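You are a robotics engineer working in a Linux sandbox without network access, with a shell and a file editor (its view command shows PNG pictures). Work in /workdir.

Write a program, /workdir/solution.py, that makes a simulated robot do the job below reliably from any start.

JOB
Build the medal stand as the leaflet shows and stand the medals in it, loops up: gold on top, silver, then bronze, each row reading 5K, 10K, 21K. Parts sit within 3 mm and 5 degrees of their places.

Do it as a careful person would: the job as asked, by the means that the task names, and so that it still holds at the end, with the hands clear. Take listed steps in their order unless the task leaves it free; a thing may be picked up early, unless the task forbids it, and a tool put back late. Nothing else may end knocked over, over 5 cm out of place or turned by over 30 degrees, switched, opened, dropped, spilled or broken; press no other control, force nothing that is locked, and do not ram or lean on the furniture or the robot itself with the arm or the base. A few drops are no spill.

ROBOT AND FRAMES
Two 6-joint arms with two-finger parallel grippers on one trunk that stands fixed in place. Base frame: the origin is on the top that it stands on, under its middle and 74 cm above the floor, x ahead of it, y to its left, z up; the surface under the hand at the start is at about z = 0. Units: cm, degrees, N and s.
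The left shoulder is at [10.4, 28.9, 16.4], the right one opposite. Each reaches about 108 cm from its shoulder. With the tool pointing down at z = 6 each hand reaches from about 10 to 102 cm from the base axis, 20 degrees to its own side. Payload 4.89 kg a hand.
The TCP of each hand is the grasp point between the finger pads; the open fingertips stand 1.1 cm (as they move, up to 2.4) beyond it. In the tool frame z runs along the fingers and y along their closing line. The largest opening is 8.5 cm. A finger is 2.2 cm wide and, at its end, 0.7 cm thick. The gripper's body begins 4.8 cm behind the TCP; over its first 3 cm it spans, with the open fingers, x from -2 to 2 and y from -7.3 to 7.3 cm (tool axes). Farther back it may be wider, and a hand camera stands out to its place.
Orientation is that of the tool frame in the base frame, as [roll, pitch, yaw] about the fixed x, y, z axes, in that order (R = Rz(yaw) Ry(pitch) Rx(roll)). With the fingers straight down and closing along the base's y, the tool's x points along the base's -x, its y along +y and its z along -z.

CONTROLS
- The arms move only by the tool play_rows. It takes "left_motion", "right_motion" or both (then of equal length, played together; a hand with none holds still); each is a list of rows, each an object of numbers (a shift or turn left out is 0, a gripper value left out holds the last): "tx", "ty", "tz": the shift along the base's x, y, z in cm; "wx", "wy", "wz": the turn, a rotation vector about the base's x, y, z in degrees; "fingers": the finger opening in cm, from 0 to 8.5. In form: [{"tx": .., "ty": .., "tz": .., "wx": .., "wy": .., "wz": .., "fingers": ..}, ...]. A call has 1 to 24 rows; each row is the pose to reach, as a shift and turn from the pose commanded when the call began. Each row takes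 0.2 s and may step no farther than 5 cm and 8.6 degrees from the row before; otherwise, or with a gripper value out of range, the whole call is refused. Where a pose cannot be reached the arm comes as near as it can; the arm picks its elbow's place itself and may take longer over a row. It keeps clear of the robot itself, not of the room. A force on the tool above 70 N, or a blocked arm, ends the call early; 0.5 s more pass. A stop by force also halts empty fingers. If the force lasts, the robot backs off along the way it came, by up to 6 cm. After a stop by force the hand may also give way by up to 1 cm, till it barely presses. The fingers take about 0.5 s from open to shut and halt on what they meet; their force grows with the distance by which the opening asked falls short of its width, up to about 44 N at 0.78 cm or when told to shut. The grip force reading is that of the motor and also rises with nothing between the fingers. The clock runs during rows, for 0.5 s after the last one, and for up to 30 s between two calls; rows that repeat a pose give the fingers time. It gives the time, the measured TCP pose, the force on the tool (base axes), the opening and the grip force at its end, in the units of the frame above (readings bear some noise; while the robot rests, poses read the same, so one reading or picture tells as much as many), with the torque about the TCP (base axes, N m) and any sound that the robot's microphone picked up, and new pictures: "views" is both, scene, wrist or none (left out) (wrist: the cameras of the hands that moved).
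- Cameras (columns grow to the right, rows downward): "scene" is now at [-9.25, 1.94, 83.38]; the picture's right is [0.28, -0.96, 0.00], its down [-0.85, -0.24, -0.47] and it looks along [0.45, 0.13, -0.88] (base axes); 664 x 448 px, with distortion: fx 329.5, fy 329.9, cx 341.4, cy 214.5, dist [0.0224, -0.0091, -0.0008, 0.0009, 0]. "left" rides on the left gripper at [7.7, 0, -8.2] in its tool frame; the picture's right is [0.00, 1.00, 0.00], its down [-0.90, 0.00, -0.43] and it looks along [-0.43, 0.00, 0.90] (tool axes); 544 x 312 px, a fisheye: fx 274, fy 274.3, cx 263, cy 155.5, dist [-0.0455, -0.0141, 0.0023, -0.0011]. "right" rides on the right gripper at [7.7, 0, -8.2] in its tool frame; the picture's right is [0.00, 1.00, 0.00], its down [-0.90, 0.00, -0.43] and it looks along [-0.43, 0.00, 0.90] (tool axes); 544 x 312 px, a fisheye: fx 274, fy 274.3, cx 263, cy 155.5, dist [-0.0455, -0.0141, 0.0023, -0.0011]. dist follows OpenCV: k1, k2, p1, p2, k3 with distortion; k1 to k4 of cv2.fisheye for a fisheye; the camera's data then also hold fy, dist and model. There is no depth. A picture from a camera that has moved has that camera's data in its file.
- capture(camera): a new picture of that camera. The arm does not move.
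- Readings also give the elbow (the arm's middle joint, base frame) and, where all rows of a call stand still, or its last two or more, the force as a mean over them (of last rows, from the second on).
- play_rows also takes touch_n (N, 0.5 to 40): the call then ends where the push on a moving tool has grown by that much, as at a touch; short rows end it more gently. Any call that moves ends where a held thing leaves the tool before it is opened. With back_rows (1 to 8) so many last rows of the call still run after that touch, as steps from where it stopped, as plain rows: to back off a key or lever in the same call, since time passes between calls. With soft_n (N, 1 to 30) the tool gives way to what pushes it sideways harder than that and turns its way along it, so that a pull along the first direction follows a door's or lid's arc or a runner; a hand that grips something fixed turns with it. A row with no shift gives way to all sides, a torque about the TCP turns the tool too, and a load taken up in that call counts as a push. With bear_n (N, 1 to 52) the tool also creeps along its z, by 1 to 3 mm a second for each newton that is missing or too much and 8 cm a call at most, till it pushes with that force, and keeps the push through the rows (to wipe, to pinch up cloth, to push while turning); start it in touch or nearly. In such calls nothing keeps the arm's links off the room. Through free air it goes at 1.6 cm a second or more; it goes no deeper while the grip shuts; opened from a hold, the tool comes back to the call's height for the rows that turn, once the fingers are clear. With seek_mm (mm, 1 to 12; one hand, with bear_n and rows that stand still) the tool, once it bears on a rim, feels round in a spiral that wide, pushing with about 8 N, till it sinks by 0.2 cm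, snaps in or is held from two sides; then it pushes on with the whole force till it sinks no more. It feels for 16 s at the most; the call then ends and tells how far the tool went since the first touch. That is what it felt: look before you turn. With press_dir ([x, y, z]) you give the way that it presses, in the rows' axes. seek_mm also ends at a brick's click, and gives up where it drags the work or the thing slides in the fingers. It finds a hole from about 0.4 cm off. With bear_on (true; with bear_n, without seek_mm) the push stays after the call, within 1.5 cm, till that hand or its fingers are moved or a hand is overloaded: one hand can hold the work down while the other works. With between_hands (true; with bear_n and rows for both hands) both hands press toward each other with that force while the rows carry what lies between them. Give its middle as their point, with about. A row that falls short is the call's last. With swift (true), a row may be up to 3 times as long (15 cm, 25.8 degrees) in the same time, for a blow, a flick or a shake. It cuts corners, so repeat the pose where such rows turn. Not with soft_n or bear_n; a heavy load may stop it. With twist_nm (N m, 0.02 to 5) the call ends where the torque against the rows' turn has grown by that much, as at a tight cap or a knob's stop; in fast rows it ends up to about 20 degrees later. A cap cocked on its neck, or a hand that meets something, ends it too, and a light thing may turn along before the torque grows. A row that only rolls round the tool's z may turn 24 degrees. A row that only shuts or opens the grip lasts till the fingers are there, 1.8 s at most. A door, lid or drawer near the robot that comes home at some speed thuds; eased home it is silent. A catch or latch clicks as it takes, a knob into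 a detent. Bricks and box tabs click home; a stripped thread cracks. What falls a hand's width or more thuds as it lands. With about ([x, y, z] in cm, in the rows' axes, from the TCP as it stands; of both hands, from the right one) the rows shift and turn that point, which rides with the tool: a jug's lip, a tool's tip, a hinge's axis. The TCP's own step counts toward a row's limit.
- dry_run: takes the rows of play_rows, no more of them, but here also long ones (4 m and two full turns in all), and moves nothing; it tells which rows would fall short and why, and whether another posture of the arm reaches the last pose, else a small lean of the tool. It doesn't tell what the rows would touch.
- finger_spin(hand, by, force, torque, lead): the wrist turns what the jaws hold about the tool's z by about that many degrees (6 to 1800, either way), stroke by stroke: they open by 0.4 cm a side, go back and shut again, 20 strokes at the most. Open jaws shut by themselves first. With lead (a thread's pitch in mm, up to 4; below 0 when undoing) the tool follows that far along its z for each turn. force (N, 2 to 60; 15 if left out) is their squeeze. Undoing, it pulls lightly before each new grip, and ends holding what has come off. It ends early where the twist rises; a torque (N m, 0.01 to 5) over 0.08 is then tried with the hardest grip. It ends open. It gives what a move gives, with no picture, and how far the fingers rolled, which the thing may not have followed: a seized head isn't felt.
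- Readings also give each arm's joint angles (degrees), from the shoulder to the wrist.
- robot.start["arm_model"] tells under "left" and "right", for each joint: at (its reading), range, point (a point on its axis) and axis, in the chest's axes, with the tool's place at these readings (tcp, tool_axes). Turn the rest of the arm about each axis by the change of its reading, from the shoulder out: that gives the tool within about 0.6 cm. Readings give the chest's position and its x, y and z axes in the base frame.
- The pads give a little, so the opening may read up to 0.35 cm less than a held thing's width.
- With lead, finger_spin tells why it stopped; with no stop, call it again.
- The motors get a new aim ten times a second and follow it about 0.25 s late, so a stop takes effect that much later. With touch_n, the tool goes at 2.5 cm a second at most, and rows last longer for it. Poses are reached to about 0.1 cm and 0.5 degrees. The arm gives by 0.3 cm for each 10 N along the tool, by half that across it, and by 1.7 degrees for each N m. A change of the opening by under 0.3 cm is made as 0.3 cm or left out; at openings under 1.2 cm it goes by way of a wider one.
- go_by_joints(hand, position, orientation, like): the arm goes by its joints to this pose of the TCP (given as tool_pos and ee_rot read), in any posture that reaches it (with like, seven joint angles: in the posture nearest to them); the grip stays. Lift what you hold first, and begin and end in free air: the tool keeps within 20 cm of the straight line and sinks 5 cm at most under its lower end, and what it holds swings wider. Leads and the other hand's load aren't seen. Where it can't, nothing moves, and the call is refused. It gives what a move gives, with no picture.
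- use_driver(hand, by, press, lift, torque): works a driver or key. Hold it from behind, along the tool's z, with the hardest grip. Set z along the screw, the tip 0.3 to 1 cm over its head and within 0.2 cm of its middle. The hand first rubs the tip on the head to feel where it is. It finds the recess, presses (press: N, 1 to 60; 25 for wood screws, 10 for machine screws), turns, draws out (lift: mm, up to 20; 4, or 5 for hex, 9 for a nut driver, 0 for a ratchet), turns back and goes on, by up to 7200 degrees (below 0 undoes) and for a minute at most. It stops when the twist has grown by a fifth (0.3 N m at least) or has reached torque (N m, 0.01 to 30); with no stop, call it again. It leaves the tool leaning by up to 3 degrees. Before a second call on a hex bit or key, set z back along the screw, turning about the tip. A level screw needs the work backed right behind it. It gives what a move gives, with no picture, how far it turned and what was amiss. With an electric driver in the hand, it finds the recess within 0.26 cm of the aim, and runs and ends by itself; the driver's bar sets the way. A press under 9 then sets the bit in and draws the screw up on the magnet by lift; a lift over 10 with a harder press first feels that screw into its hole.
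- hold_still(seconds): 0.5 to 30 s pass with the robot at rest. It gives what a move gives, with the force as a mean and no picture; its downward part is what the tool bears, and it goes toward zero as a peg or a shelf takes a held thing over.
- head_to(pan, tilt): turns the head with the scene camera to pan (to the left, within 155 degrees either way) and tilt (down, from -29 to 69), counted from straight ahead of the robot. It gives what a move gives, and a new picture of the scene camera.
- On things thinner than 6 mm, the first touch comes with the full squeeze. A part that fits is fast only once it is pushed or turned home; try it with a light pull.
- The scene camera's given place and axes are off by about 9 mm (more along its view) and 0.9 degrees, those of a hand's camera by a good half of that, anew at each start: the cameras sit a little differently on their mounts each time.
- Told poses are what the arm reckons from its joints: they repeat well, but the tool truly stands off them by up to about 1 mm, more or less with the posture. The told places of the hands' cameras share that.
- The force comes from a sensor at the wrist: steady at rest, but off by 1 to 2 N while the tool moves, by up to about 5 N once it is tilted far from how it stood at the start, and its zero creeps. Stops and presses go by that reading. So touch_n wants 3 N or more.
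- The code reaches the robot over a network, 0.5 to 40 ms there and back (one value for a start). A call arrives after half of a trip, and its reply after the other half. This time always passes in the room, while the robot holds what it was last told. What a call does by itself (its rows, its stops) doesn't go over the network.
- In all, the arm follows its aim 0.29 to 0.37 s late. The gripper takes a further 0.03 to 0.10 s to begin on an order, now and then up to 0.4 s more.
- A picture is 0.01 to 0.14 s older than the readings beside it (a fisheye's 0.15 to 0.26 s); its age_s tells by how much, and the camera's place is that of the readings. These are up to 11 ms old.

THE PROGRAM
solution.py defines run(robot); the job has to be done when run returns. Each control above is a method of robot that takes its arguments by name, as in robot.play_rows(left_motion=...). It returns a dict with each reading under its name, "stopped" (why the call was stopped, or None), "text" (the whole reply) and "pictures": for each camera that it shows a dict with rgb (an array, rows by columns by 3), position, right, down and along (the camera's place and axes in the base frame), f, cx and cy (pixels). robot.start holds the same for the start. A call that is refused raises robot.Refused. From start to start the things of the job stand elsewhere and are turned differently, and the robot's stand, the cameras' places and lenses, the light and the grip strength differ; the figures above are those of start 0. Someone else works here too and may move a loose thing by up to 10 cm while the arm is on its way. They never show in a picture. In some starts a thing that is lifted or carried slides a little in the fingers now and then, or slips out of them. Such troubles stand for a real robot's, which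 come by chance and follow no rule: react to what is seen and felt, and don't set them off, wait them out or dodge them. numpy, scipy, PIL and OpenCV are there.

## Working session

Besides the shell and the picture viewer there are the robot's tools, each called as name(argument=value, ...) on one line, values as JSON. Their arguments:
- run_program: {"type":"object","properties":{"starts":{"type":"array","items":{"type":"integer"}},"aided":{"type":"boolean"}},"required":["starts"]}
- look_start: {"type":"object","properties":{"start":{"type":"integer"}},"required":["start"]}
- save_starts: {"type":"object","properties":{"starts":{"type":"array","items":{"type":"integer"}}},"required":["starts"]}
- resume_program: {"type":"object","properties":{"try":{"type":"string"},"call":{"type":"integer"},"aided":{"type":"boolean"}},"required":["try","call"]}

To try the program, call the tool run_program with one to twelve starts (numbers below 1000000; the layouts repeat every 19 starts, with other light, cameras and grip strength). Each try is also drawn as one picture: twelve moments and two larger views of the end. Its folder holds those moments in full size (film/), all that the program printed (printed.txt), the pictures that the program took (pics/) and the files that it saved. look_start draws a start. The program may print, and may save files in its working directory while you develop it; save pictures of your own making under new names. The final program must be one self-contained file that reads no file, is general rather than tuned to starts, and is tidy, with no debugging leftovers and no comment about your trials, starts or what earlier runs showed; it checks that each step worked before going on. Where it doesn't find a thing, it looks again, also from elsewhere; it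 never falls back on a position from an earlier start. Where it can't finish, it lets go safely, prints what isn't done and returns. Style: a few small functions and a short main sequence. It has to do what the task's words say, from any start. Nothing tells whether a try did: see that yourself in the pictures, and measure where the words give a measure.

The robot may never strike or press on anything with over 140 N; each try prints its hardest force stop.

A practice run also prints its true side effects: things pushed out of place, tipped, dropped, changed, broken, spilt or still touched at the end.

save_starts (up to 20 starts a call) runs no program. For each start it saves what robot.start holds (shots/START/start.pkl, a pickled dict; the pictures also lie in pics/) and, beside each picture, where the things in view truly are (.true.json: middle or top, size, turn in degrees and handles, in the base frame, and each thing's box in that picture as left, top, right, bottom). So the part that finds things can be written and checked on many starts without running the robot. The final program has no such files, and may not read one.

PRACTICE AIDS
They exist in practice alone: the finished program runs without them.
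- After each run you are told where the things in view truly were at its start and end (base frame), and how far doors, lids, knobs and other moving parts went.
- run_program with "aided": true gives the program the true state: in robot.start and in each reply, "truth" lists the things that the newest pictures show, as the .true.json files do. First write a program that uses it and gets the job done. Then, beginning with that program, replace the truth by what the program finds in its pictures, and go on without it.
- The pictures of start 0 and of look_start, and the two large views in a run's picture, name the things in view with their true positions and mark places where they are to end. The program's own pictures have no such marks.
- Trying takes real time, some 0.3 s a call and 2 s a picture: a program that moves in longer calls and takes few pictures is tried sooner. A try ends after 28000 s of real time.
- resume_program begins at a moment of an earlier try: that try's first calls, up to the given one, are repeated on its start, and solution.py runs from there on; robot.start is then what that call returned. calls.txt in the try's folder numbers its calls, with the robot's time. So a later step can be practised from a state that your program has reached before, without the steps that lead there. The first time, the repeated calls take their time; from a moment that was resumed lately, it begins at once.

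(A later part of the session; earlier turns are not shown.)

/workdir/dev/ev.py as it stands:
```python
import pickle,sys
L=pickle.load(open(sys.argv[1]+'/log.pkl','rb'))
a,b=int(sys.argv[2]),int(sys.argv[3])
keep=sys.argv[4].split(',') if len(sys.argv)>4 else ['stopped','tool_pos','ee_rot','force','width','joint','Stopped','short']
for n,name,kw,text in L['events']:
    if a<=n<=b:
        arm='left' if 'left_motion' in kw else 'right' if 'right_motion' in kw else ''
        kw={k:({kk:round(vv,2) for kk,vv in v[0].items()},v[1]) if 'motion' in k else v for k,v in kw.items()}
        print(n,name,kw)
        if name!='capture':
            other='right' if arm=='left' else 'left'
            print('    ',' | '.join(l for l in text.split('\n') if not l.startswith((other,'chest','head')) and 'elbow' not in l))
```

run_program(starts=[0,1,5,15])

```text
start 0: the program ran to its end; ended at 880 s after 474 calls; force stops 0; side effects: none; picture: runs/011_start0/film.png
truly, at the start (base frame, cm): medal stand base middle [25.0, 13.2, 1.0], turned 6.0 degrees; stepped side middle [26.4, 34.8, 6.1], turned -86.0 degrees; stepped side middle [26.7, 29.8, 6.1], turned -86.0 degrees; slotted rail middle [32.0, 43.5, 1.4], turned -2.0 degrees; slotted rail middle [31.5, 48.3, 1.4], turned 0.0 degrees; slotted rail middle [32.2, 58.3, 1.4], turned -6.0 degrees; title plate middle [12.2, -11.5, 2.3], turned -99.0 degrees; round bronze medal middle [22.1, -13.1, 3.5], turned -99.0 degrees; six sided bronze medal middle [26.0, -20.2, 3.4], turned -99.0 degrees; square bronze medal middle [18.1, -6.0, 3.3], turned -99.0 degrees; round silver medal middle [28.0, -7.5, 3.5], turned -99.0 degrees; six sided silver medal middle [16.1, -18.6, 3.4], turned -99.0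 degrees; square silver medal middle [23.1, -6.8, 3.3], turned -99.0 degrees; round gold medal middle [17.1, -12.3, 3.5], turned -99.0 degrees; six sided gold medal middle [21.1, -19.4, 3.4], turned -99.0 degrees; square gold medal middle [27.0, -13.9, 3.3], turned -99.0 degrees
truly, at the end (base frame, cm): medal stand base middle [24.9, 13.3, 1.0], turned 5.0 degrees; stepped side middle [13.8, 13.8, 6.1], turned 5.0 degrees; stepped side middle [35.7, 15.8, 6.1], turned 5.0 degrees; slotted rail middle [24.3, 19.9, 11.1], turned 5.0 degrees; slotted rail middle [24.7, 14.9, 8.1], turned 5.0 degrees; slotted rail middle [25.3, 9.9, 5.1], turned -175.0 degrees; title plate middle [25.8, 4.9, 2.7], turned 5.0 degrees; round bronze medal middle [18.9, 9.3, 7.9], turned 5.0 degrees; six sided bronze medal middle [25.3, 9.9, 7.8], turned 5.0 degrees; square bronze medal middle [31.7, 10.5, 7.7], turned 5.0 degrees; round silver medal middle [18.5, 14.3, 10.9], turned 5.0 degrees; six sided silver medal middle [24.8, 14.9, 10.8], turned 5.0 degrees; square silver medal middle [31.2, 15.5, 10.7], turned 5.0 degrees; round gold medal middle [18.0, 19.3, 13.9], turned 5.0 degrees; six sided gold medal middle [24.4, 19.9, 13.8], turned 5.0 degrees; square gold medal middle [30.8, 20.5, 13.7], turned 5.0 degrees

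start 1: the program ran to its end; ended at 600 s after 297 calls; force stops 0; side effects: md rail1 is still touched; picture: runs/011_start1/film.png
truly, at the start (base frame, cm): medal stand base middle [15.3, 17.2, 1.0], turned 0.0 degrees; stepped side middle [24.1, 38.3, 6.1], turned -83.0 degrees; stepped side middle [24.8, 33.4, 6.1], turned -83.0 degrees; slotted rail middle [33.0, 72.4, 1.4], turned -167.0 degrees; slotted rail middle [29.3, 51.3, 1.4], turned 178.0 degrees; slotted rail middle [20.5, 63.1, 1.4], turned 0.0 degrees; title plate middle [9.6, -10.7, 2.3], turned -93.0 degrees; round bronze medal middle [19.6, -11.1, 3.5], turned -93.0 degrees; six sided bronze medal middle [24.3, -17.8, 3.4], turned -93.0 degrees; square bronze medal middle [14.9, -4.5, 3.3], turned -93.0 degrees; round silver medal middle [24.9, -5.0, 3.5], turned -93.0 degrees; six sided silver medal middle [14.3, -17.3, 3.4], turned -93.0 degrees; square silver medal middle [19.9, -4.7, 3.3], turned -93.0 degrees; round gold medal middle [14.6, -10.9, 3.5], turned -93.0 degrees; six sided gold medal middle [19.3, -17.5, 3.4], turned -93.0 degrees; square gold medal middle [24.6, -11.4, 3.3], turned -93.0 degrees
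truly, at the end (base frame, cm): medal stand base middle [17.3, 16.3, 1.0], turned -3.0 degrees; stepped side middle [6.6, 18.2, 6.1], turned -3.0 degrees; stepped side middle [28.5, 17.2, 6.1], turned -3.0 degrees; slotted rail middle [17.2, 12.7, 5.2], turned 177.0 degrees; slotted rail middle [21.3, 20.9, 34.7], turned 20.0 degrees; slotted rail middle [17.6, 17.7, 8.2], turned -3.0 degrees; title plate middle [16.9, 7.7, 2.7], turned -3.0 degrees; round bronze medal middle [19.6, -11.1, 3.5], turned -93.0 degrees; six sided bronze medal middle [24.3, -17.8, 3.4], turned -93.0 degrees; square bronze medal middle [14.9, -4.5, 3.3], turned -93.0 degrees; round silver medal middle [24.9, -5.0, 3.5], turned -93.0 degrees; six sided silver medal middle [14.3, -17.3, 3.4], turned -93.0 degrees; square silver medal middle [19.9, -4.7, 3.3], turned -93.0 degrees; round gold medal middle [14.6, -10.9, 3.5], turned -93.0 degrees; six sided gold medal middle [19.3, -17.5, 3.4], turned -93.0 degrees; square gold medal middle [24.6, -11.4, 3.3], turned -93.0 degrees

start 5: the program ran to its end; ended at 765 s after 427 calls; force stops 0; side effects: none; picture: runs/011_start5/film.png
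truly, at the start (base frame, cm): medal stand base middle [18.8, 17.1, 1.0], turned -4.0 degrees; stepped side middle [29.5, 44.5, 6.1], turned -87.0 degrees; stepped side middle [29.8, 39.5, 6.1], turned -87.0 degrees; slotted rail middle [35.0, 51.4, 1.4], turned 0.0 degrees; slotted rail middle [44.9, 56.7, 1.4], turned 3.0 degrees; slotted rail middle [51.3, 66.4, 1.4], turned 177.0 degrees; title plate middle [26.4, -8.5, 2.3], turned -112.0 degrees; round bronze medal middle [35.7, -12.2, 3.5], turned -112.0 degrees; six sided bronze medal middle [37.9, -20.0, 3.4], turned -112.0 degrees; square bronze medal middle [33.5, -4.4, 3.3], turned -112.0 degrees; round silver medal middle [42.7, -8.2, 3.5], turned -112.0 degrees; six sided silver medal middle [28.7, -16.3, 3.4], turned -112.0 degrees; square silver medal middle [38.1, -6.3, 3.3], turned -112.0 degrees; round gold medal middle [31.1, -10.3, 3.5], turned -112.0 degrees; six sided gold medal middle [33.3, -18.1, 3.4], turned -112.0 degrees; square gold medal middle [40.3, -14.1, 3.3], turned -112.0 degrees
truly, at the end (base frame, cm): medal stand base middle [18.8, 17.1, 1.0], turned -4.0 degrees; stepped side middle [51.1, -20.0, 5.1], turned -30.0 degrees; stepped side middle [29.8, 39.5, 6.1], turned -87.0 degrees; slotted rail middle [41.0, 14.9, 1.4], turned 90.0 degrees; slotted rail middle [44.9, 56.7, 1.4], turned 3.0 degrees; slotted rail middle [51.3, 66.4, 1.4], turned 177.0 degrees; title plate middle [26.4, -8.5, 2.3], turned -112.0 degrees; round bronze medal middle [35.7, -12.2, 3.5], turned -112.0 degrees; six sided bronze medal middle [37.9, -20.0, 3.4], turned -112.0 degrees; square bronze medal middle [33.5, -4.4, 3.3], turned -112.0 degrees; round silver medal middle [42.7, -8.2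, 3.5], turned -112.0 degrees; six sided silver medal middle [28.7, -16.3, 3.4], turned -112.0 degrees; square silver medal middle [38.1, -6.3, 3.3], turned -112.0 degrees; round gold medal middle [31.1, -10.3, 3.5], turned -112.0 degrees; six sided gold medal middle [33.3, -18.1, 3.4], turned -112.0 degrees; square gold medal middle [40.3, -14.1, 3.3], turned -112.0 degrees

start 15: the program ran to its end; ended at 1201 s after 603 calls; force stops 0; side effects: none; picture: runs/011_start15/film.png
truly, at the start (base frame, cm): medal stand base middle [28.9, -5.9, 1.0], turned -83.0 degrees; stepped side middle [29.0, 20.2, 6.1], turned -90.0 degrees; stepped side middle [28.9, 15.2, 6.1], turned -90.0 degrees; slotted rail middle [16.7, 27.1, 1.4], turned 1.0 degrees; slotted rail middle [38.2, 34.9, 1.4], turned -2.0 degrees; title plate middle [18.1, -35.6, 2.3], turned -92.0 degrees; round bronze medal middle [28.1, -35.9, 3.5], turned -92.0 degrees; six sided bronze medal middle [32.9, -42.5, 3.4], turned -92.0 degrees; square bronze medal middle [23.3, -29.4, 3.3], turned -92.0 degrees; round silver medal middle [33.3, -29.7, 3.5], turned -92.0 degrees; six sided silver medal middle [22.9, -42.2, 3.4], turned -92.0 degrees; square silver medal middle [28.3, -29.5, 3.3], turned -92.0 degrees; round gold medal middle [23.1, -35.8, 3.5], turned -92.0 degrees; six sided gold medal middle [27.9, -42.3, 3.4], turned -92.0 degrees; square gold medal middle [33.1, -36.1, 3.3], turned -92.0 degrees; leaflet middle [58.3, -14.5, 13.3], turned -86.0 degrees
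truly, at the end (base frame, cm): medal stand base middle [28.9, -5.9, 1.0], turned -83.0 degrees; stepped side middle [29.0, 5.2, 6.1], turned -83.0 degrees; stepped side middle [31.7, -16.6, 6.1], turned -83.0 degrees; slotted rail middle [49.6, 20.8, 1.3], turned -120.0 degrees; slotted rail middle [25.4, -6.3, 5.1], turned 97.0 degrees; slotted rail middle [31.5, 49.4, 1.4], turned -149.0 degrees; title plate middle [20.5, -7.0, 2.7], turned -83.0 degrees; round bronze medal middle [28.1, -35.9, 3.5], turned -92.0 degrees; six sided bronze medal middle [32.9, -42.5, 3.4], turned -92.0 degrees; square bronze medal middle [23.3, -29.4, 3.3], turned -92.0 degrees; round silver medal middle [33.3, -29.7, 3.5], turned -92.0 degrees; six sided silver medal middle [22.9, -42.2, 3.4], turned -92.0 degrees; square silver medal middle [28.3, -29.5, 3.3], turned -92.0 degrees; round gold medal middle [23.1, -35.8, 3.5], turned -92.0 degrees; six sided gold medal middle [27.9, -42.3, 3.4], turned -92.0 degrees; square gold medal middle [33.1, -36.1, 3.3], turned -92.0 degrees
```

```bash
cd /workdir && for s in 0 1; do echo == $s; cut -c1-220 runs/011_start$s/dbg.txt; done
```

```text
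== 0
31 base 7 0.99
61 base 7 0.97
61  locate side rack 0.88 [26.5 32.3]
61  locate medal rack 0.71 [ 19.5 -12.7]
61  locate rail 0.88 [32.2 58.3]
61  locate rail 0.87 [31.4 48.3]
61  locate rail 0.92 [31.9 43.6]
71 medals 2 [4 0 8 1 6 5 7 2 3] [0.88 0.78 0.7  0.83 0.66 0.86 0.75 0.85 0.89] True
75 side left [ 0. -0.  0.] 1.2 0
76   look side rack 0.67 [-0.01  0.03  0.01]
79  take -0.0 1.2
85   look base 0.75 [ 0.04 -0.03  0.02]
87  insert {(0, 0): -0.04}
90  hook True -0.08 -0.04 0.33 [0.3 0.4 0. ]
95   look base 0.66 [ 0.02  0.05 -0.04]
95   check side False 0.83 [-0.26 -0.09  0.45] [0.7 4.8 0.4]
98   look base 0.83 [-0.03  0.03  0.02]
98   check side False 0.65 [-0.04  0.13  0.19] [-1.3  2.7 -0.5]
101   look base 0.78 [-0.01 -0.01 -0.01]
101   check side False 0.68 [-0.22 -0.12  0.51] [1.  2.8 0.8]
116  wide 4 [(0.81, [13.8, 13.2, 1.5]), (0.81, [13.8, 13.2, 1.5]), (0.22, [26.7, 35.8, 0.9]), (0.81, [13.8, 13.2, 1.5]), (0.81, [13.8, 13.2, 1.5]), (0.81, [13.8, 13.2, 1.5]), (0.81, [13.8, 13.2, 1.5]), (0.82, [13.8, 13.2
129  close 4 0.73 [13.82 13.57  6.56] [-0.07  0.01  1.  ]
132 side left [ 0. -0.  0.] 1.2 0
135  take 0.03 1.2
140   look base 0.79 [-0.01  0.02  0.03]
142  insert {(0, 0): -0.07}
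145  hook True 0.01 -0.04 -0.05 [ 0.  -0.1 -0.1]
150   look base 0.84 [-0.02 -0.02 -0.01]
150   check side True 0.82 [-0.2 -0.1 -0. ] [0.8 2.  0. ]
154 side left [ 0. -0.  0.] 1.2 0
155   look side rack 0.56 [ 0.05 -0.01  0.  ]
158  take 0.03 1.2
164   look base 0.68 [ 0.05  0.09 -0.01]
166  insert {(0, 0): 0.02}
169  hook True -0.1 -0.0 0.03 [ 0.  -0.1 -0.1]
174   look base 0.84 [-0.06 -0.14  0.05]
174   check side True 0.78 [-0.11 -0.13 -0.2 ] [1.2 1.  0.2]
179 title plate left [ 0. -0.  0.] 0.4 0
180   look medal rack 0.51 [0.03 0.07 0.07]
183  take 0.02 0.39
188   look base 0.75 [0.03 0.13 0.  ]
190  insert {(0, 0): 0.0}
195   look base 0.89 [ 0.01  0.05 -0.04]
195   check title plate True 0.89 [ 0.04  0.04 -0.  ] [-0.9  0.2  0. ]
200 rail left [ 0. -0.  0.] 2.6 0
201   look rail 0.58 [-0.02  0.02  0.06]
204  take -0.04 2.6
210   look base 0.57 [-0.07 -0.06  0.06]
214  slid -0.05
224  insert {(0, 0): 0.95, (-0.12, 0.0): 0.7, (0.12, 0.0): 0.31, (0.12, -0.12): 0.38, (0.12, 0.12): 0.6, (0.24, 0.0): -0.06}
229   look base 0.83 [ 0.08  0.06 -0.01]
229   check rail True 0.92 [ 0.04 -0.03  0.12] [ 0.4  0.2 -0.1]
234 rail left [ 0. 12.  0.] 2.6 0
235   look rail 0.71 [0.07 0.05 0.03]
238  take -0.05 2.6
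244   look base 0.64 [-0.06 -0.03 -0.04]
246  insert {(0, 0): 0.03}
251   look base 0.86 [-0.    0.02  0.06]
251   check rail True 0.92 [-0.06 -0.02  0.11] [0.7 0.2 0.1]
256 rail left [ 0. 12.  0.] 2.6 0
257   look rail 0.71 [ 0.04 -0.   -0.06]
260  take -0.0 2.6
266   look base 0.76 [ 0.03 -0.01 -0.05]
268  insert {(0, 0): -0.01}
273   look base 0.93 [-0.02  0.02  0.04]
273   check rail True 0.92 [ 0.02 -0.    0.06] [0.2 0.3 0.2]
278 gold 5K medal left [ 0. -0.  0.] 0.4 0
279   look medal rack 0.38 [-0.03 -0.    0.05]
282  take -0.02 0.39
287   look base 0.76 [ 0.02 -0.04 -0.09]
289  insert {(0, 0): 0.11}
294   look base 0.89 [-0.    0.02  0.07]
294   check gold 5K medal True 0.56 [ 0.03  0.   -0.04] [-0.   2.2  0. ]
299 gold 10K medal left [ 0. -0.  0.] 0.4 0
300   look medal rack 0.7 [ 0.02 -0.05  0.  ]
303  take -0.04 0.39
308   look base 0.82 [ 0.03 -0.   -0.06]
310  insert {(0, 0): 0.06}
315   look base 0.86 [-0.02  0.    0.01]
315   check gold 10K medal True 0.73 [ 0.07 -0.   -0.06] [ 0.   0.6 -0. ]
320 gold 21K medal left [ 0. -0.  0.] 0.4 0
321   look medal rack 0.69 [ 0.03  0.04 -0.02]
324  take 0.0 0.39
329   look base 0.87 [0.03 0.02 0.01]
331  insert {(0, 0): 0.01}
336   look base 0.78 [-0.    0.03 -0.01]
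336   check gold 21K medal True 0.73 [ 0.14 -0.   -0.01] [ 0.   0.6 -0. ]
341 silver 5K medal left [ 0. -0.  0.] 0.4 0
342   look medal rack 0.81 [-0.05  0.04  0.02]
345  take 0.0 0.39
350   look base 0.73 [-0.01 -0.06  0.11]
352  insert {(0, 0): -0.03}
357   look base 0.85 [-0.02  0.01 -0.02]
357   check silver 5K medal True 0.59 [ 0.08  0.   -0.06] [-0.   1.5  0. ]
362 silver 10K medal left [ 0. -0.  0.] 0.4 0
363   look medal rack 0.78 [ 0.02 -0.06 -0.04]
366  take -0.0 0.39
371   look base 0.69 [ 0.   -0.01 -0.02]
373  insert {(0, 0): -0.03}
378   look base 0.81 [0.02 0.03 0.01]
378   check silver 10K medal True 0.75 [ 0.01 -0.   -0.11] [ 0.  -0.8 -0. ]
383 silver 21K medal left [ 0. -0.  0.] 0.4 0
384   look medal rack 0.81 [-0.02  0.08  0.04]
387  take -0.01 0.39
392   look base 0.75 [ 0.01  0.01 -0.03]
396  slid 0.02
398  insert {(0, 0): 1.27, (-0.12, 0.0): 0.02}
403   look base 0.74 [-0.02  0.    0.02]
403   check silver 21K medal True 0.72 [-0.   -0.   -0.01] [-0.   0.6  0. ]
408 bronze 5K medal left [ 0. -0.  0.] 0.4 0
409   look medal rack 0.78 [ 0.02 -0.09 -0.03]
412  take 0.02 0.39
418   look base 0.78 [-0.   -0.03  0.07]
420  insert {(0, 0): -0.1}
425   look base 0.82 [ 0.01  0.04 -0.04]
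425   check bronze 5K medal True 0.41 [ 0.07  0.   -0.05] [-0.  1. -0.]
430 bronze 10K medal left [ 0. -0.  0.] 0.4 0
431   look medal rack 0.86 [-0.    0.04  0.01]
434  take 0.05 0.39
439   look base 0.69 [ 0.02 -0.03  0.02]
441  insert {(0, 0): -0.08}
446   look base 0.79 [ 0.    0.03 -0.04]
446   check bronze 10K medal True 0.61 [ 0.02  0.   -0.08] [-0.   0.1 -0. ]
451 bronze 21K medal left [ 0. -0.  0.] 0.4 0
452   look medal rack 0.68 [ 0.   -0.01 -0.03]
455  take -0.02 0.39
460   look base 0.56 [-0.04  0.01  0.02]
462  insert {(0, 0): -0.09}
467   look base 0.78 [ 0.02 -0.01 -0.04]
467   check bronze 21K medal True 0.58 [ 0.07 -0.    0.07] [-0.   1.6 -0. ]
470   look base 0.84 [-0.02  0.02 -0.03]
470   check title plate True 0.67 [ 0.03 -0.01 -0.04] [ 0.2  0.6 -0. ]
470   check rail True 0.87 [ 0.01  0.01 -0.03] [-0.1 -0.1  0.1]
470   check rail True 0.68 [-0.02  0.    0.05] [0.3 0.1 0.1]
470   check rail True 0.88 [ 0.01  0.01 -0.02] [-0.   0.1  0.1]
470   check silver 10K medal True 0.71 [ 0.03 -0.   -0.09] [ 0.  -0.7  0. ]
470   check gold 5K medal True 0.53 [ 0.03 -0.   -0.03] [ 0.  3. -0.]
470   check bronze 21K medal True 0.55 [ 0.07 -0.    0.09] [ 0.   3.5 -0. ]
470   check gold 10K medal True 0.65 [ 0.04  0.   -0.04] [ 0.  -1.2 -0. ]
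470   check bronze 5K medal True 0.5 [-0.04 -0.   -0.04] [ 0.   4.1 -0. ]
470   check silver 21K medal True 0.69 [ 0.01  0.   -0.01] [0. 1. 0.]
470   check bronze 10K medal True 0.64 [-0.03  0.   -0.05] [-0.  -1.4 -0. ]
470   check gold 21K medal True 0.65 [0.14 0.   0.06] [-0.   1.8 -0. ]
470   check silver 5K medal True 0.57 [ 0.08  0.   -0.05] [-0.   0.3 -0. ]
== 1
32 base 7 0.94
62 base 7 0.96
62  locate side rack 0.9 [24.4 35.8]
62  locate medal rack 0.77 [ 17.1 -11. ]
62  locate rail 0.94 [33.  72.4]
62  locate rail 0.9 [20.5 63.1]
62  locate rail 0.96 [29.2 51.2]
71 medals 2 [4 0 8 1 6 5 7 2 3] [0.9  0.81 0.71 0.9  0.8  0.85 0.89 0.84 0.88] True
77 rail left [ 0. -0.  0.] 2.6 0
78   look rail 0.75 [ 0.05  0.01 -0.03]
81  take -0.08 2.6
95 rail left [  0.  -0. 180.] 2.6 180
96   look rail 0.69 [-0.    0.01 -0.02]
99  take -0.01 2.6
113 rail left [-19.   0. 179.] 2.6 0
114   look rail 0.75 [ 0.09 -0.   -0.08]
117  take 0.07 2.6
133 side right [ 0. -0.  0.] 1.2 0
134   look side rack 0.75 [-0.04 -0.01 -0.05]
137  take -0.01 1.2
142   look base 0.93 [ 0.08 -0.01 -0.09]
144  insert {(0, 0): 0.09}
147  hook True -0.12 0.01 0.09 [ 0.2 -0.1 -0. ]
152   look base 0.87 [-0.05 -0.06  0.09]
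152   check side True 0.72 [-0.07  0.03 -0.13] [-0.3  0.6 -0.1]
156 side right [ 0. -0.  0.] 1.2 0
157   look side rack 0.61 [ 0.04 -0.02  0.01]
160  take -0.0 1.2
165   look base 0.7 [0.07 0.05 0.03]
167  insert {(0, 0): 0.03}
170  hook True -0.05 -0.04 0.02 [ 0.2 -0.1 -0.1]
175   look base 0.77 [-0.02 -0.09  0.02]
175   check side True 0.85 [ 0.01 -0.07 -0.23] [0.7 1.8 0.2]
179 title plate right [  0.  -0. 180.] 0.4 0
180   look medal rack 0.65 [ 0.03 -0.03 -0.02]
183  take 0.04 0.4
188   look base 0.5 [ 0.07  0.14 -0.06]
190  insert {(0, 0): -0.02}
195   look base 0.88 [-0.08 -0.   -0.02]
195   check title plate True 0.89 [ 0.05  0.04 -0.  ] [-0.6 -0.   0. ]
199 rail right [ 0. -0.  0.] 2.6 0
200   look rail 0.75 [ 0.08 -0.04  0.01]
203  take 0.03 2.6
209   look base 0.79 [-0.12 -0.05  0.05]
211  insert {(0, 0): -0.03}
216   look base 0.92 [ 0.05 -0.04 -0.  ]
216   check rail True 0.88 [-0.03 -0.02  0.  ] [ 0.6  0.1 -0. ]
221 rail right [  0.  -0. 180.] 2.6 180
222   look rail 0.68 [-0.05  0.12  0.01]
225  take 0.01 2.6
232   look base 0.8 [-0.02  0.   -0.04]
234  insert {(0, 0): 0.03}
239   look base 0.92 [ 0.04 -0.02 -0.02]
239   check rail True 0.88 [-0.01 -0.03  0.  ] [0.4 0.1 0.1]
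246 rail left [  0.  -0. 180.] 2.6 0
247   look rail 0.75 [ 0.02 -0.04  0.02]
250  take -0.01 2.6
256   look base 0.18 [-0.79 -0.44  0.04]
264  locate base 0.7 [16.8 16.4]
269   look base 0.6 [ 0.08 -0.09  0.01]
273  slid 0.09
289  insert {(0, 0): 1.55, (-0.12, 0.0): 0.98, (-0.12, -0.12): 0.83, (-0.12, 0.12): 1.01, (-0.24, 0.0): 1.0, (0.0, -0.12): 0.89, (0.0, 0.12): 1.0, (-0.24, -0.12): 0.97, (-0.24, 0.12): 1.1}
292  seek [ 0.05 -0.16  0.69]
295 Stopped: the left arm was stopped on its way: stopped in row 6 (left hand): the arm was blocked; the commanded pose is now the measured one. Not in place: rail, gold 5K medal, gold 10K medal, gold 21K medal, silver 5
297 Traceback (most recent call last):
  File "solution.py", line 1510, in run
    _run(Spy(robot))
    ~~~~^^^^^^^^^^^^
  File "solution.py", line 1465, in run
    free_hand(cell, arm)
    ~~~~~~~~~^^^^^^^^^^^
  File "solution.py", line 1315, in free_hand
    any(cell.go(arm, raised(T, 3)) for T in spots)
    ~~~^^^^^^^^^^^^^^^^^^^^^^^^^^^^^^^^^^^^^^^^^^^
  File "solution.py", line 1315, in <genexpr>
    any(cell.go(arm, raised(T, 3)) for T in spots)
        ~~~~~~~^^^^^^^^^^^^^^^^^^^
  File "solution.py", line 629, in go
    raise Trouble(f'the {arm.name} arm was stopped on its way: {stopped}')
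<run_path>.Trouble: the left arm was stopped on its way: stopped in row 7 (left hand): the arm was blocked; the commanded pose is now the measured one
```

```bash
cd /workdir && for s in 5 15; do echo == $s; cut -c1-260 runs/011_start$s/dbg.txt; done
```

```text
== 5
31 base 7 0.98
61 base 7 0.97
61  locate side rack 0.85 [29.7 42. ]
61  locate medal rack 0.79 [ 33.5 -11.3]
61  locate rail 0.89 [51.4 66.4]
61  locate rail 0.89 [45.  56.7]
61  locate rail 0.92 [35.1 51.4]
70 medals 2 [4 0 8 1 6 5 7 2 3] [0.89 0.9  0.8  0.89 0.8  0.9  0.81 0.89 0.9 ] True
75 rail left [ 0. -0.  0.] 2.6 0
76   look rail 0.79 [0.04 0.05 0.01]
79  take 0.03 2.6
91 side left [ 0. -0.  0.] 1.2 0
92   look side rack 0.72 [-0.09  0.08  0.04]
95  take -0.03 1.2
101   look base 0.96 [-0.01  0.08  0.02]
111  locate base 0.9 [18.9 17. ]
115   look base 0.96 [-0.05  0.1   0.02]
119 MISHAP the side did not go in
143  wide 5 [(0.86, [51.1, -20.0, 0.0]), (0.0, [8.0, 19.4, 1.0]), (0.0, [29.5, 44.6, 1.1]), (0.86, [51.1, -20.0, 0.0]), (0.86, [51.1, -20.0, 0.0]), (0.26, [50.0, -21.8, 5.9]), (0.86, [51.1, -20.0, 0.0]), (0.86, [51.1, -20.0, 0.0])]
156  close 4 0.92 [ 51.04 -19.97   5.08] [-0. -0.  1.]
160 side left [ 0. -0.  0.] 1.2 0
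163  take -0.03 1.2
169   look base 0.96 [-0.03 -0.02 -0.01]
179  locate base 0.89 [18.9 17. ]
183   look base 0.96 [-0.09  0.11  0.04]
187 MISHAP the side did not go in
211  wide 5 [(0.86, [51.1, -20.0, 0.0]), (0.0, [7.9, 19.4, 1.0]), (0.0, [29.5, 44.6, 1.1]), (0.86, [51.1, -20.0, 0.0]), (0.86, [51.1, -20.0, 0.0]), (0.24, [50.2, -21.6, 5.8]), (0.86, [51.1, -20.0, 0.0]), (0.86, [51.1, -20.0, 0.0])]
224  close 4 0.9 [ 51.08 -20.04   5.09] [-0.   -0.01  1.  ]
228 side left [ 0. -0.  0.] 1.2 0
231  take -0.01 1.2
237   look base 0.96 [ 0.04 -0.01 -0.01]
247  locate base 0.9 [18.9 17. ]
251   look base 0.96 [-0.04  0.09  0.04]
255 MISHAP the side did not go in
279  wide 5 [(0.86, [51.1, -20.0, 0.0]), (0.0, [8.0, 19.4, 1.0]), (0.0, [29.5, 44.6, 1.1]), (0.86, [51.1, -20.0, 0.0]), (0.86, [51.1, -20.0, 0.0]), (0.86, [51.1, -20.0, 0.0]), (0.86, [51.1, -20.0, 0.0]), (0.86, [51.1, -20.0, 0.0])]
292  close 4 0.92 [ 51.08 -19.99   5.07] [-0. -0.  1.]
296 side left [ 0. -0.  0.] 1.2 0
299  take 0.01 1.2
305   look base 0.96 [-0.01  0.   -0.02]
315  locate base 0.88 [18.9 17. ]
319   look base 0.96 [-0.04  0.12  0.04]
323 MISHAP the side did not go in
347  wide 5 [(0.87, [51.2, -20.0, 0.0]), (0.0, [8.0, 19.4, 1.0]), (0.0, [29.5, 44.6, 1.1]), (0.87, [51.2, -20.0, 0.0]), (0.24, [50.2, -21.6, 5.9]), (0.87, [51.2, -20.0, 0.0]), (0.87, [51.2, -20.0, 0.0]), (0.87, [51.2, -20.0, 0.0])]
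360  close 4 0.88 [ 51.14 -20.02   5.09] [ 0.   -0.01  1.  ]
364 side left [ 0. -0.  0.] 1.2 0
367  take -0.01 1.2
373   look base 0.96 [-0.03 -0.02  0.  ]
383  locate base 0.89 [18.9 17. ]
387   look base 0.96 [-0.08  0.1   0.03]
391 MISHAP the side did not go in
415  wide 5 [(0.87, [51.2, -20.0, 0.0]), (0.0, [7.9, 19.4, 1.0]), (0.0, [29.5, 44.6, 1.1]), (0.88, [51.2, -20.0, 0.0]), (0.88, [51.2, -20.0, 0.0]), (0.88, [51.2, -20.0, 0.0]), (0.24, [50.1, -21.7, 5.8]), (0.87, [51.2, -20.0, 0.0])]
425  close 3 0.89 [ 51.11 -20.04   5.1 ] [ 0. -0.  1.]
427 Stopped: the side could not be got back. Not in place: side, side, title plate, rail, rail, rail, gold 5K medal, gold 10K medal, gold 21K medal, silver 5K medal, silver 10K medal, silver 21K medal, bronze 5K medal, bronze 10K medal, bronze 21K medal
== 15
31 base 7 0.97
59 base 7 0.98
59  locate side rack 0.89 [28.9 17.6]
59  locate medal rack 0.79 [ 25.6 -35.8]
59  locate rail 0.93 [38.2 34.9]
59  locate rail 0.93 [16.6 27.1]
59  locate rail 0.89 [31.5 49.3]
68 medals 2 [4 0 8 1 6 5 7 2 3] [0.84 0.82 0.74 0.82 0.69 0.87 0.67 0.83 0.89] True
73 side left [  0.  -0. 180.] 1.2 0
74   look side rack 0.61 [ 0.01 -0.    0.05]
77  take 0.01 1.21
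82   look base 0.84 [-0.01 -0.01  0.08]
84  insert {(0, 0): -0.0}
87  hook True -0.01 -0.05 0.01 [-0.3 -0.  -0.1]
94   look base 0.87 [-0.02 -0.02 -0.04]
94   check side False 0.79 [-0.11 -0.11  0.06] [ 0.9  2.4 -0.2]
97   look base 0.92 [ 0.04  0.02 -0.04]
97   check side True 0.87 [-0.04  0.03 -0.06] [-0.3  0.7  0.1]
100 side left [ 0. -0.  0.] 1.2 0
101   look side rack 0.53 [ 0.07 -0.   -0.05]
104  take -0.03 1.21
109   look base 0.93 [0.05 0.06 0.03]
111  insert {(0, 0): -0.04}
114  hook True -0.07 -0.02 0.01 [ 0.2  0.  -0.2]
119   look base 0.82 [-0.04 -0.01  0.02]
119   check side True 0.77 [-0.11 -0.1  -0.16] [0.9 1.9 0.2]
124 title plate left [-19.   0. 179.] 0.4 0
125   look medal rack 0.65 [ 0.01 -0.02  0.01]
128  take -0.07 0.4
133   look base 0.0 [ 0.  0. -0.]
140  locate base 0.92 [28.9 -6. ]
144   look base 0.0 [0.03 0.   0.03]
146  insert {(0, 0): 0.05}
151   look base 0.84 [0.04 0.02 0.  ]
151   check title plate True 0.93 [-0.    0.   -0.04] [ 0.  -0.1  0. ]
156 rail left [ 0. -0.  0.] 2.6 0
157   look rail 0.75 [0.03 0.05 0.01]
160  take -0.0 2.6
167   look base 0.83 [ 0.02 -0.05  0.09]
169  insert {(0, 0): -0.06}
175   look base 0.86 [-0.07  0.01 -0.05]
175   check rail True 0.8 [-0.06 -0.02  0.08] [ 0.2  0.1 -0.1]
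182 rail left [ 0. 24.  0.] 2.6 None
183   look rail 0.77 [ 0.08  0.09 -0.05]
186  take -0.04 2.6
189 MISHAP it slipped out of the fingers
195   look base 0.9 [-0.01  0.02 -0.02]
195   check title plate True 0.93 [ 0.04  0.02 -0.11] [-0.4 -0.1  0. ]
195   check rail True 0.89 [-0.04 -0.02  0.07] [ 0.3  0.1 -0.1]
213  wide 5 [(0.0, [16.7, 27.2, 35.8]), (0.26, [29.4, -6.3, 8.6]), (0.83, [34.2, 27.2, 1.3]), (0.31, [31.4, 24.6, 1.3]), (0.3, [31.4, 24.6, 1.3]), (0.83, [34.2, 27.2, 1.3]), (0.3, [31.4, 24.6, 1.3])]
227  close 4 0.84 [34.16 25.9   1.34] [-0. -1. -0.]
232 rail left [  -0.  127. -127.] 2.8 None
236  take 0.39 2.79
241  in hand 0.0 [ 0.   -0.04  0.01] [ 1.7 -0.4 -0. ] [33.  0. 21.] [ 0. -0.  0.]
246  in hand 0.0 [-0.    0.01 -0.02] [-0.2  0.2 -0.1] [31.  0. 21.] [ 0. -0.  0.]
249  in hand 0.0 [-0.    0.   -0.01] [-0.   0.   0.1] [31. 18. 21.] [ 0. -0.  0.]
254  in hand 0.0 [-0.   -0.02  0.02] [ 0.3 -0.2  0.5] [33. 18. 21.] [ 0. -0.  0.]
257  in hand 0.0 [0. 0. 0.] [-0.1  0.1 -0.3] [33.  0. 21.] [  0.  -0. 180.]
262  in hand 0.0 [-0.    0.01 -0.01] [-0.3  0.2 -0. ] [31.  0. 21.] [  0.  -0. 180.]
265  in hand 0.0 [-0.    0.01 -0.02] [ 0.1 -0.  -0.1] [31. 18. 21.] [  0.  -0. 180.]
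270  in hand 0.0 [-0.   -0.01  0.03] [-0.2 -0.   0.1] [33. 18. 21.] [  0.  -0. 180.]
273  in hand 0.0 [ 0.   -0.01  0.01] [ 0.   0.  -0.1] [33.  0. 21.] [ 0. -0.  0.]
278  in hand 0.0 [-0.    0.01 -0.03] [0.1 0.1 0. ] [31.  0. 21.] [ 0. -0.  0.]
278 MISHAP the hands could not meet
290   look base 0.9 [0.01 0.02 0.02]
290   check title plate True 0.89 [ 0.05  0.01 -0.07] [-0.2  0.1  0. ]
290   check rail True 0.86 [-0.05 -0.01  0.08] [ 0.2  0.  -0.2]
307  wide 5 [(0.8, [51.0, 19.9, 1.4]), (0.45, [28.2, -6.3, 5.7]), (0.81, [51.0, 19.9, 1.4]), (0.8, [51.0, 19.9, 1.4]), (0.8, [51.0, 19.9, 1.4]), (0.8, [51.0, 19.9, 1.4]), (0.81, [51.0, 19.9, 1.4])]
319  close 4 0.79 [49.81 20.65  1.42] [-0. -1.  0.]
325 rail left [  -0.  127. -127.] 2.8 None
329  take -0.29 2.79
334  in hand 0.0 [ 0.   -0.01 -0.02] [ 1.  -0.3 -0.5] [33.  0. 21.] [ 0. -0.  0.]
339  in hand 0.0 [-0.  0. -0.] [0.  0.1 0.1] [31.  0. 21.] [ 0. -0.  0.]
342  in hand 0.0 [-0.    0.02 -0.02] [-0.5  0.1 -0.1] [31. 18. 21.] [ 0. -0.  0.]
347  in hand 0.0 [-0.   -0.02  0.04] [-0.3 -0.1  0. ] [33. 18. 21.] [ 0. -0.  0.]
350  in hand 0.0 [-0.   -0.02  0.02] [ 0.5  0.  -0.3] [33.  0. 21.] [  0.  -0. 180.]
355  in hand 0.0 [-0.    0.02 -0.02] [-0.1  0.1  0.3] [31.  0. 21.] [  0.  -0. 180.]
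358  in hand 0.0 [-0. -0. -0.] [0.1 0.  0.3] [31. 18. 21.] [  0.  -0. 180.]
363  in hand 0.0 [ 0.    0.01 -0.02] [-0.2 -0.1 -0.3] [33. 18. 21.] [  0.  -0. 180.]
366  in hand 0.0 [-0.   -0.02  0.02] [ 0.3  0.1 -0.7] [33.  0. 21.] [ 0. -0.  0.]
371  in hand 0.0 [-0. -0. -0.] [0.2 0.1 0.5] [31.  0. 21.] [ 0. -0.  0.]
371 MISHAP the hands could not meet
383   look base 0.9 [-0.02  0.   -0.  ]
383   check title plate True 0.93 [ 0.05  0.01 -0.08] [-0.2 -0.1 -0. ]
383   check rail True 0.86 [-0.06 -0.02  0.08] [ 0.2  0.  -0.2]
400  wide 5 [(0.8, [51.0, 20.0, 1.4]), (0.51, [28.2, -5.9, 5.8]), (0.8, [51.0, 20.0, 1.4]), (0.8, [51.0, 20.0, 1.4]), (0.8, [51.0, 20.0, 1.4]), (0.8, [51.0, 20.0, 1.4]), (0.8, [51.0, 20.0, 1.4])]
414  close 4 0.83 [49.82 20.74  1.42] [ 0.   -1.   -0.01]
419 rail left [  -0.  127. -127.] 2.8 None
423  take -0.31 2.79
428  in hand 0.0 [ 0.    0.13 -0.12] [-5.2 -0.1  2.7] [33.  0. 21.] [ 0. -0.  0.]
433  in hand 0.0 [-0.    0.02 -0.01] [-1.1  0.   0.3] [31.  0. 21.] [ 0. -0.  0.]
436  in hand 0.0 [-0.    0.04 -0.04] [-2.3 -0.4  3.4] [31. 18. 21.] [ 0. -0.  0.]
441  in hand 0.0 [ 0.   -0.   -0.01] [ 0.4 -0.2  0.2] [33. 18. 21.] [ 0. -0.  0.]
444  in hand 0.0 [-0.    0.01 -0.01] [-0.2 -0.   0. ] [33.  0. 21.] [  0.  -0. 180.]
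449  in hand 0.0 [0.   0.12 0.06] [2.5 0.  0.8] [31.  0. 21.] [  0.  -0. 180.]
452  in hand 0.0 [-0.   -0.    0.01] [ 0.2  0.  -0.4] [31. 18. 21.] [  0.  -0. 180.]
457  in hand 0.0 [-0.01  0.25  0.04] [ 0.3 -0.6  3.4] [33. 18. 21.] [  0.  -0. 180.]
460  in hand 0.0 [-0.   -0.   -0.02] [ 1.  -0.4  0.7] [33.  0. 21.] [ 0. -0.  0.]
465  in hand 0.0 [-0.   -0.    0.01] [-0.1  0.2  0. ] [31.  0. 21.] [ 0. -0.  0.]
465 MISHAP the hands could not meet
477   look base 0.91 [ 0.04 -0.02  0.01]
477   check title plate True 0.93 [ 0.05  0.01 -0.06] [-0.2 -0.1  0. ]
477   check rail True 0.86 [-0.05 -0.01  0.08] [ 0.2  0.1 -0.1]
494  wide 5 [(0.8, [51.0, 20.2, 1.4]), (0.45, [28.2, -6.1, 5.8]), (0.82, [51.0, 20.2, 1.4]), (0.8, [51.0, 20.2, 1.4]), (0.81, [51.0, 20.2, 1.4]), (0.81, [50.9, 20.2, 1.4]), (0.8, [51.0, 20.2, 1.4])]
507  close 4 0.87 [49.77 20.89  1.38] [ 0. -1.  0.]
512 rail left [  -0.  127. -127.] 2.8 None
516  take -0.25 2.79
521  in hand 0.0 [ 0.   -0.01  0.  ] [ 0.7 -0.1 -0.1] [33.  0. 21.] [ 0. -0.  0.]
526  in hand 0.0 [-0.    0.01 -0.03] [0.5 0.1 0.2] [31.  0. 21.] [ 0. -0.  0.]
529  in hand 0.0 [-0.   -0.01  0.01] [0.4 0.  0.1] [31. 18. 21.] [ 0. -0.  0.]
534  in hand 0.0 [ 0.    0.1  -0.07] [-4.3 -0.1  2.1] [33. 18. 21.] [ 0. -0.  0.]
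537  in hand 0.0 [-0.    0.02 -0.02] [-0.5 -0.  -0.2] [33.  0. 21.] [  0.  -0. 180.]
542  in hand 0.0 [-0. -0. -0.] [0.3 0.1 0.2] [31.  0. 21.] [  0.  -0. 180.]
545  in hand 0.0 [-0.    0.    0.01] [-0.3  0.1  0. ] [31. 18. 21.] [  0.  -0. 180.]
550  in hand 0.0 [ 0.   -0.01  0.  ] [ 0.3 -0.2 -0.1] [33. 18. 21.] [  0.  -0. 180.]
553  in hand 0.0 [0.   0.   0.01] [-0.5  0.1 -0.2] [33.  0. 21.] [ 0. -0.  0.]
558  in hand 0.0 [-0.    0.02 -0.03] [-0.3  0.   0.3] [31.  0. 21.] [ 0. -0.  0.]
558 MISHAP the hands could not meet
570   look base 0.91 [-0.01 -0.   -0.01]
570   check title plate True 0.93 [ 0.05  0.01 -0.07] [-0.2 -0.   0. ]
570   check rail True 0.86 [-0.05 -0.02  0.07] [ 0.1  0.  -0.2]
587  wide 5 [(0.79, [50.9, 20.1, 1.4]), (0.37, [28.2, -6.1, 5.8]), (0.79, [50.9, 20.1, 1.3]), (0.8, [50.9, 20.1, 1.3]), (0.8, [50.9, 20.1, 1.3]), (0.8, [50.9, 20.1, 1.3]), (0.8, [50.9, 20.1, 1.3])]
600 Stopped: the left arm was stopped on its way: stopped in row 8 (left hand): the arm was blocked (hand on something outside); the commanded pose is now the measured one. Not in place: rail, rail, gold 5K medal, gold 10K medal, gold 21K medal, silver 5K meda
```

```bash
cd /workdir && export OMP_NUM_THREADS=1; python3 dev/ev.py runs/011_start5 96 106 | cut -c1-520
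```

```text
96 play_rows {'left_motion': ({'tx': 0.0, 'ty': 0.0, 'tz': 3.0, 'wx': 0.0, 'wy': -0.0, 'wz': 0.0}, 5)}
     clock: 190.1 | left_tool_pos: [31.95, 44.65, 11.72] | left_ee_rot: [179.9, -0.5, -177.2] | left_force: [-0.7, 0.0, -1.1] | left_torque: [0.01, -0.09, 0.0] | left_width: 1.2 | left_grip_force: 26.4 | left_joint angles: [-36.4, -33.0, 0.0, 147.2, 113.9, 90.3, -33.6] | left joints allow a turn about the tool's z of: [140.0, -200.0]
98 play_rows {'left_motion': ({'tx': -7.53, 'ty': -16.62, 'tz': 11.16, 'wx': 0.33, 'wy': -0.42, 'wz': 40.4}, 20)}
     clock: 194.9 | left_tool_pos: [24.43, 28.06, 22.82] | left_ee_rot: [179.8, -0.1, -136.7] | left_force: [-0.5, 0.0, -0.9] | left_torque: [0.01, -0.07, 0.0] | left_width: 1.2 | left_grip_force: 26.4 | left_joint angles: [1.8, -45.3, 0.0, 134.2, 88.6, 90.1, 45.1] | left joints allow a turn about the tool's z of: [220.0, -130.0]
99 play_rows {'left_motion': ({'tx': -16.29, 'ty': -6.23, 'tz': -0.19, 'wx': -0.05, 'wy': -0.23, 'wz': 42.68}, 19)}
     clock: 199.4 | left_tool_pos: [8.16, 21.87, 22.61] | left_ee_rot: [179.9, 0.4, -94.3] | left_force: [-0.2, -0.4, -0.6] | left_torque: [0.09, -0.01, -0.01] | left_width: 1.2 | left_grip_force: 27.5 | left_joint angles: [42.9, -52.1, 0.0, 135.7, 83.3, 90.3, 128.6] | left joints allow a turn about the tool's z of: [300.0, -40.0]
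100 play_rows {'left_motion': ({'tx': -0.02, 'ty': -0.04, 'tz': -10.49, 'wx': -0.46, 'wy': -0.09, 'wz': 0.28}, 10), 'touch_n': 8}
     clock: 204.7 | left_tool_pos: [8.15, 21.77, 12.16] | left_ee_rot: [-179.9, -0.1, -93.8] | left_force: [-0.3, -0.3, -0.3] | left_mean force: [-0.32, -0.41, -0.71] | left_torque: [0.05, -0.04, 0.01] | left_width: 1.2 | left_grip_force: 26.7 | left_joint angles: [42.8, -51.9, 0.0, 151.1, 99.3, 90.0, 129.0] | left joints allow a turn about the tool's z of: [90.0, -40.0]
101 capture {'camera': 'left'}
102 play_rows {'left_motion': ({'tx': 0.01, 'ty': 0.43, 'tz': -1.51, 'wx': -4.87, 'wy': 0.42, 'wz': -0.31}, 6), 'touch_n': 5}
     clock: 206.0 | left_tool_pos: [8.13, 21.92, 11.49] | left_ee_rot: [-179.9, -2.1, -93.8] | left_force: [-0.4, -0.2, -0.3] | left_torque: [0.04, -0.04, 0.02] | left_width: 1.2 | left_grip_force: 26.8 | left_joint angles: [39.7, -55.4, 0.0, 152.9, 98.8, 88.4, 125.8] | left hand out of reach, approached as far as the arm can: row 3 (row 3: the arm would meet the robot's body; short by 0.5 cm and 2.0 degrees) | left joints allow a turn about the tool's z of: [0.0, -50.0]
103 play_rows {'left_motion': ({'tx': 0.03, 'ty': 0.22, 'tz': -2.34, 'wx': -2.21, 'wy': 0.22, 'wz': -0.24}, 20), 'touch_n': 3.5}
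     clock: 207.5 | left_tool_pos: [8.13, 21.92, 11.44] | left_ee_rot: [-179.9, -2.1, -93.8] | left_force: [-0.5, -0.3, -0.1] | left_torque: [0.05, -0.04, 0.01] | left_width: 1.2 | left_grip_force: 26.8 | left_joint angles: [39.7, -55.3, 0.0, 152.9, 98.9, 88.4, 125.8] | left hand out of reach, approached as far as the arm can: row 4 (row 4: the arm would meet the robot's body; short by 0.4 cm and 0.0 degrees) | left joints allow a turn about the tool's z of: [0.0, -50.0]
104 play_rows {'left_motion': ({'tx': 0.03, 'ty': 0.28, 'tz': -2.99, 'wx': -2.88, 'wy': 0.28, 'wz': -0.31}, 7), 'touch_n': 3.5}
     clock: 208.4 | left_tool_pos: [8.13, 21.92, 11.44] | left_ee_rot: [-179.9, -2.1, -93.8] | left_force: [-0.5, -0.3, -0.4] | left_torque: [0.05, -0.03, 0.01] | left_width: 1.2 | left_grip_force: 27.2 | left_joint angles: [39.7, -55.3, 0.0, 152.9, 98.9, 88.4, 125.8] | left hand out of reach, approached as far as the arm can: row 1 (row 1: the arm would meet the robot's body; short by 2.4 cm and 2.0 degrees) | left joints allow a turn about the tool's z of: [0.0, -50.0]
105 play_rows {'left_motion': ({'tx': 0.0, 'ty': 0.0, 'tz': 4.0, 'wx': -0.0, 'wy': 0.0, 'wz': 0.0}, 7)}
     clock: 210.6 | left_tool_pos: [8.13, 21.93, 15.39] | left_ee_rot: [-179.9, -2.1, -93.8] | left_force: [0.1, 0.1, -0.9] | left_mean force: [-0.25, 0.06, -0.79] | left_torque: [0.01, 0.02, -0.01] | left_width: 1.2 | left_grip_force: 27.3 | left_joint angles: [39.7, -56.2, 0.0, 147.2, 92.3, 88.4, 125.9] | left joints allow a turn about the tool's z of: [300.0, -50.0]
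```

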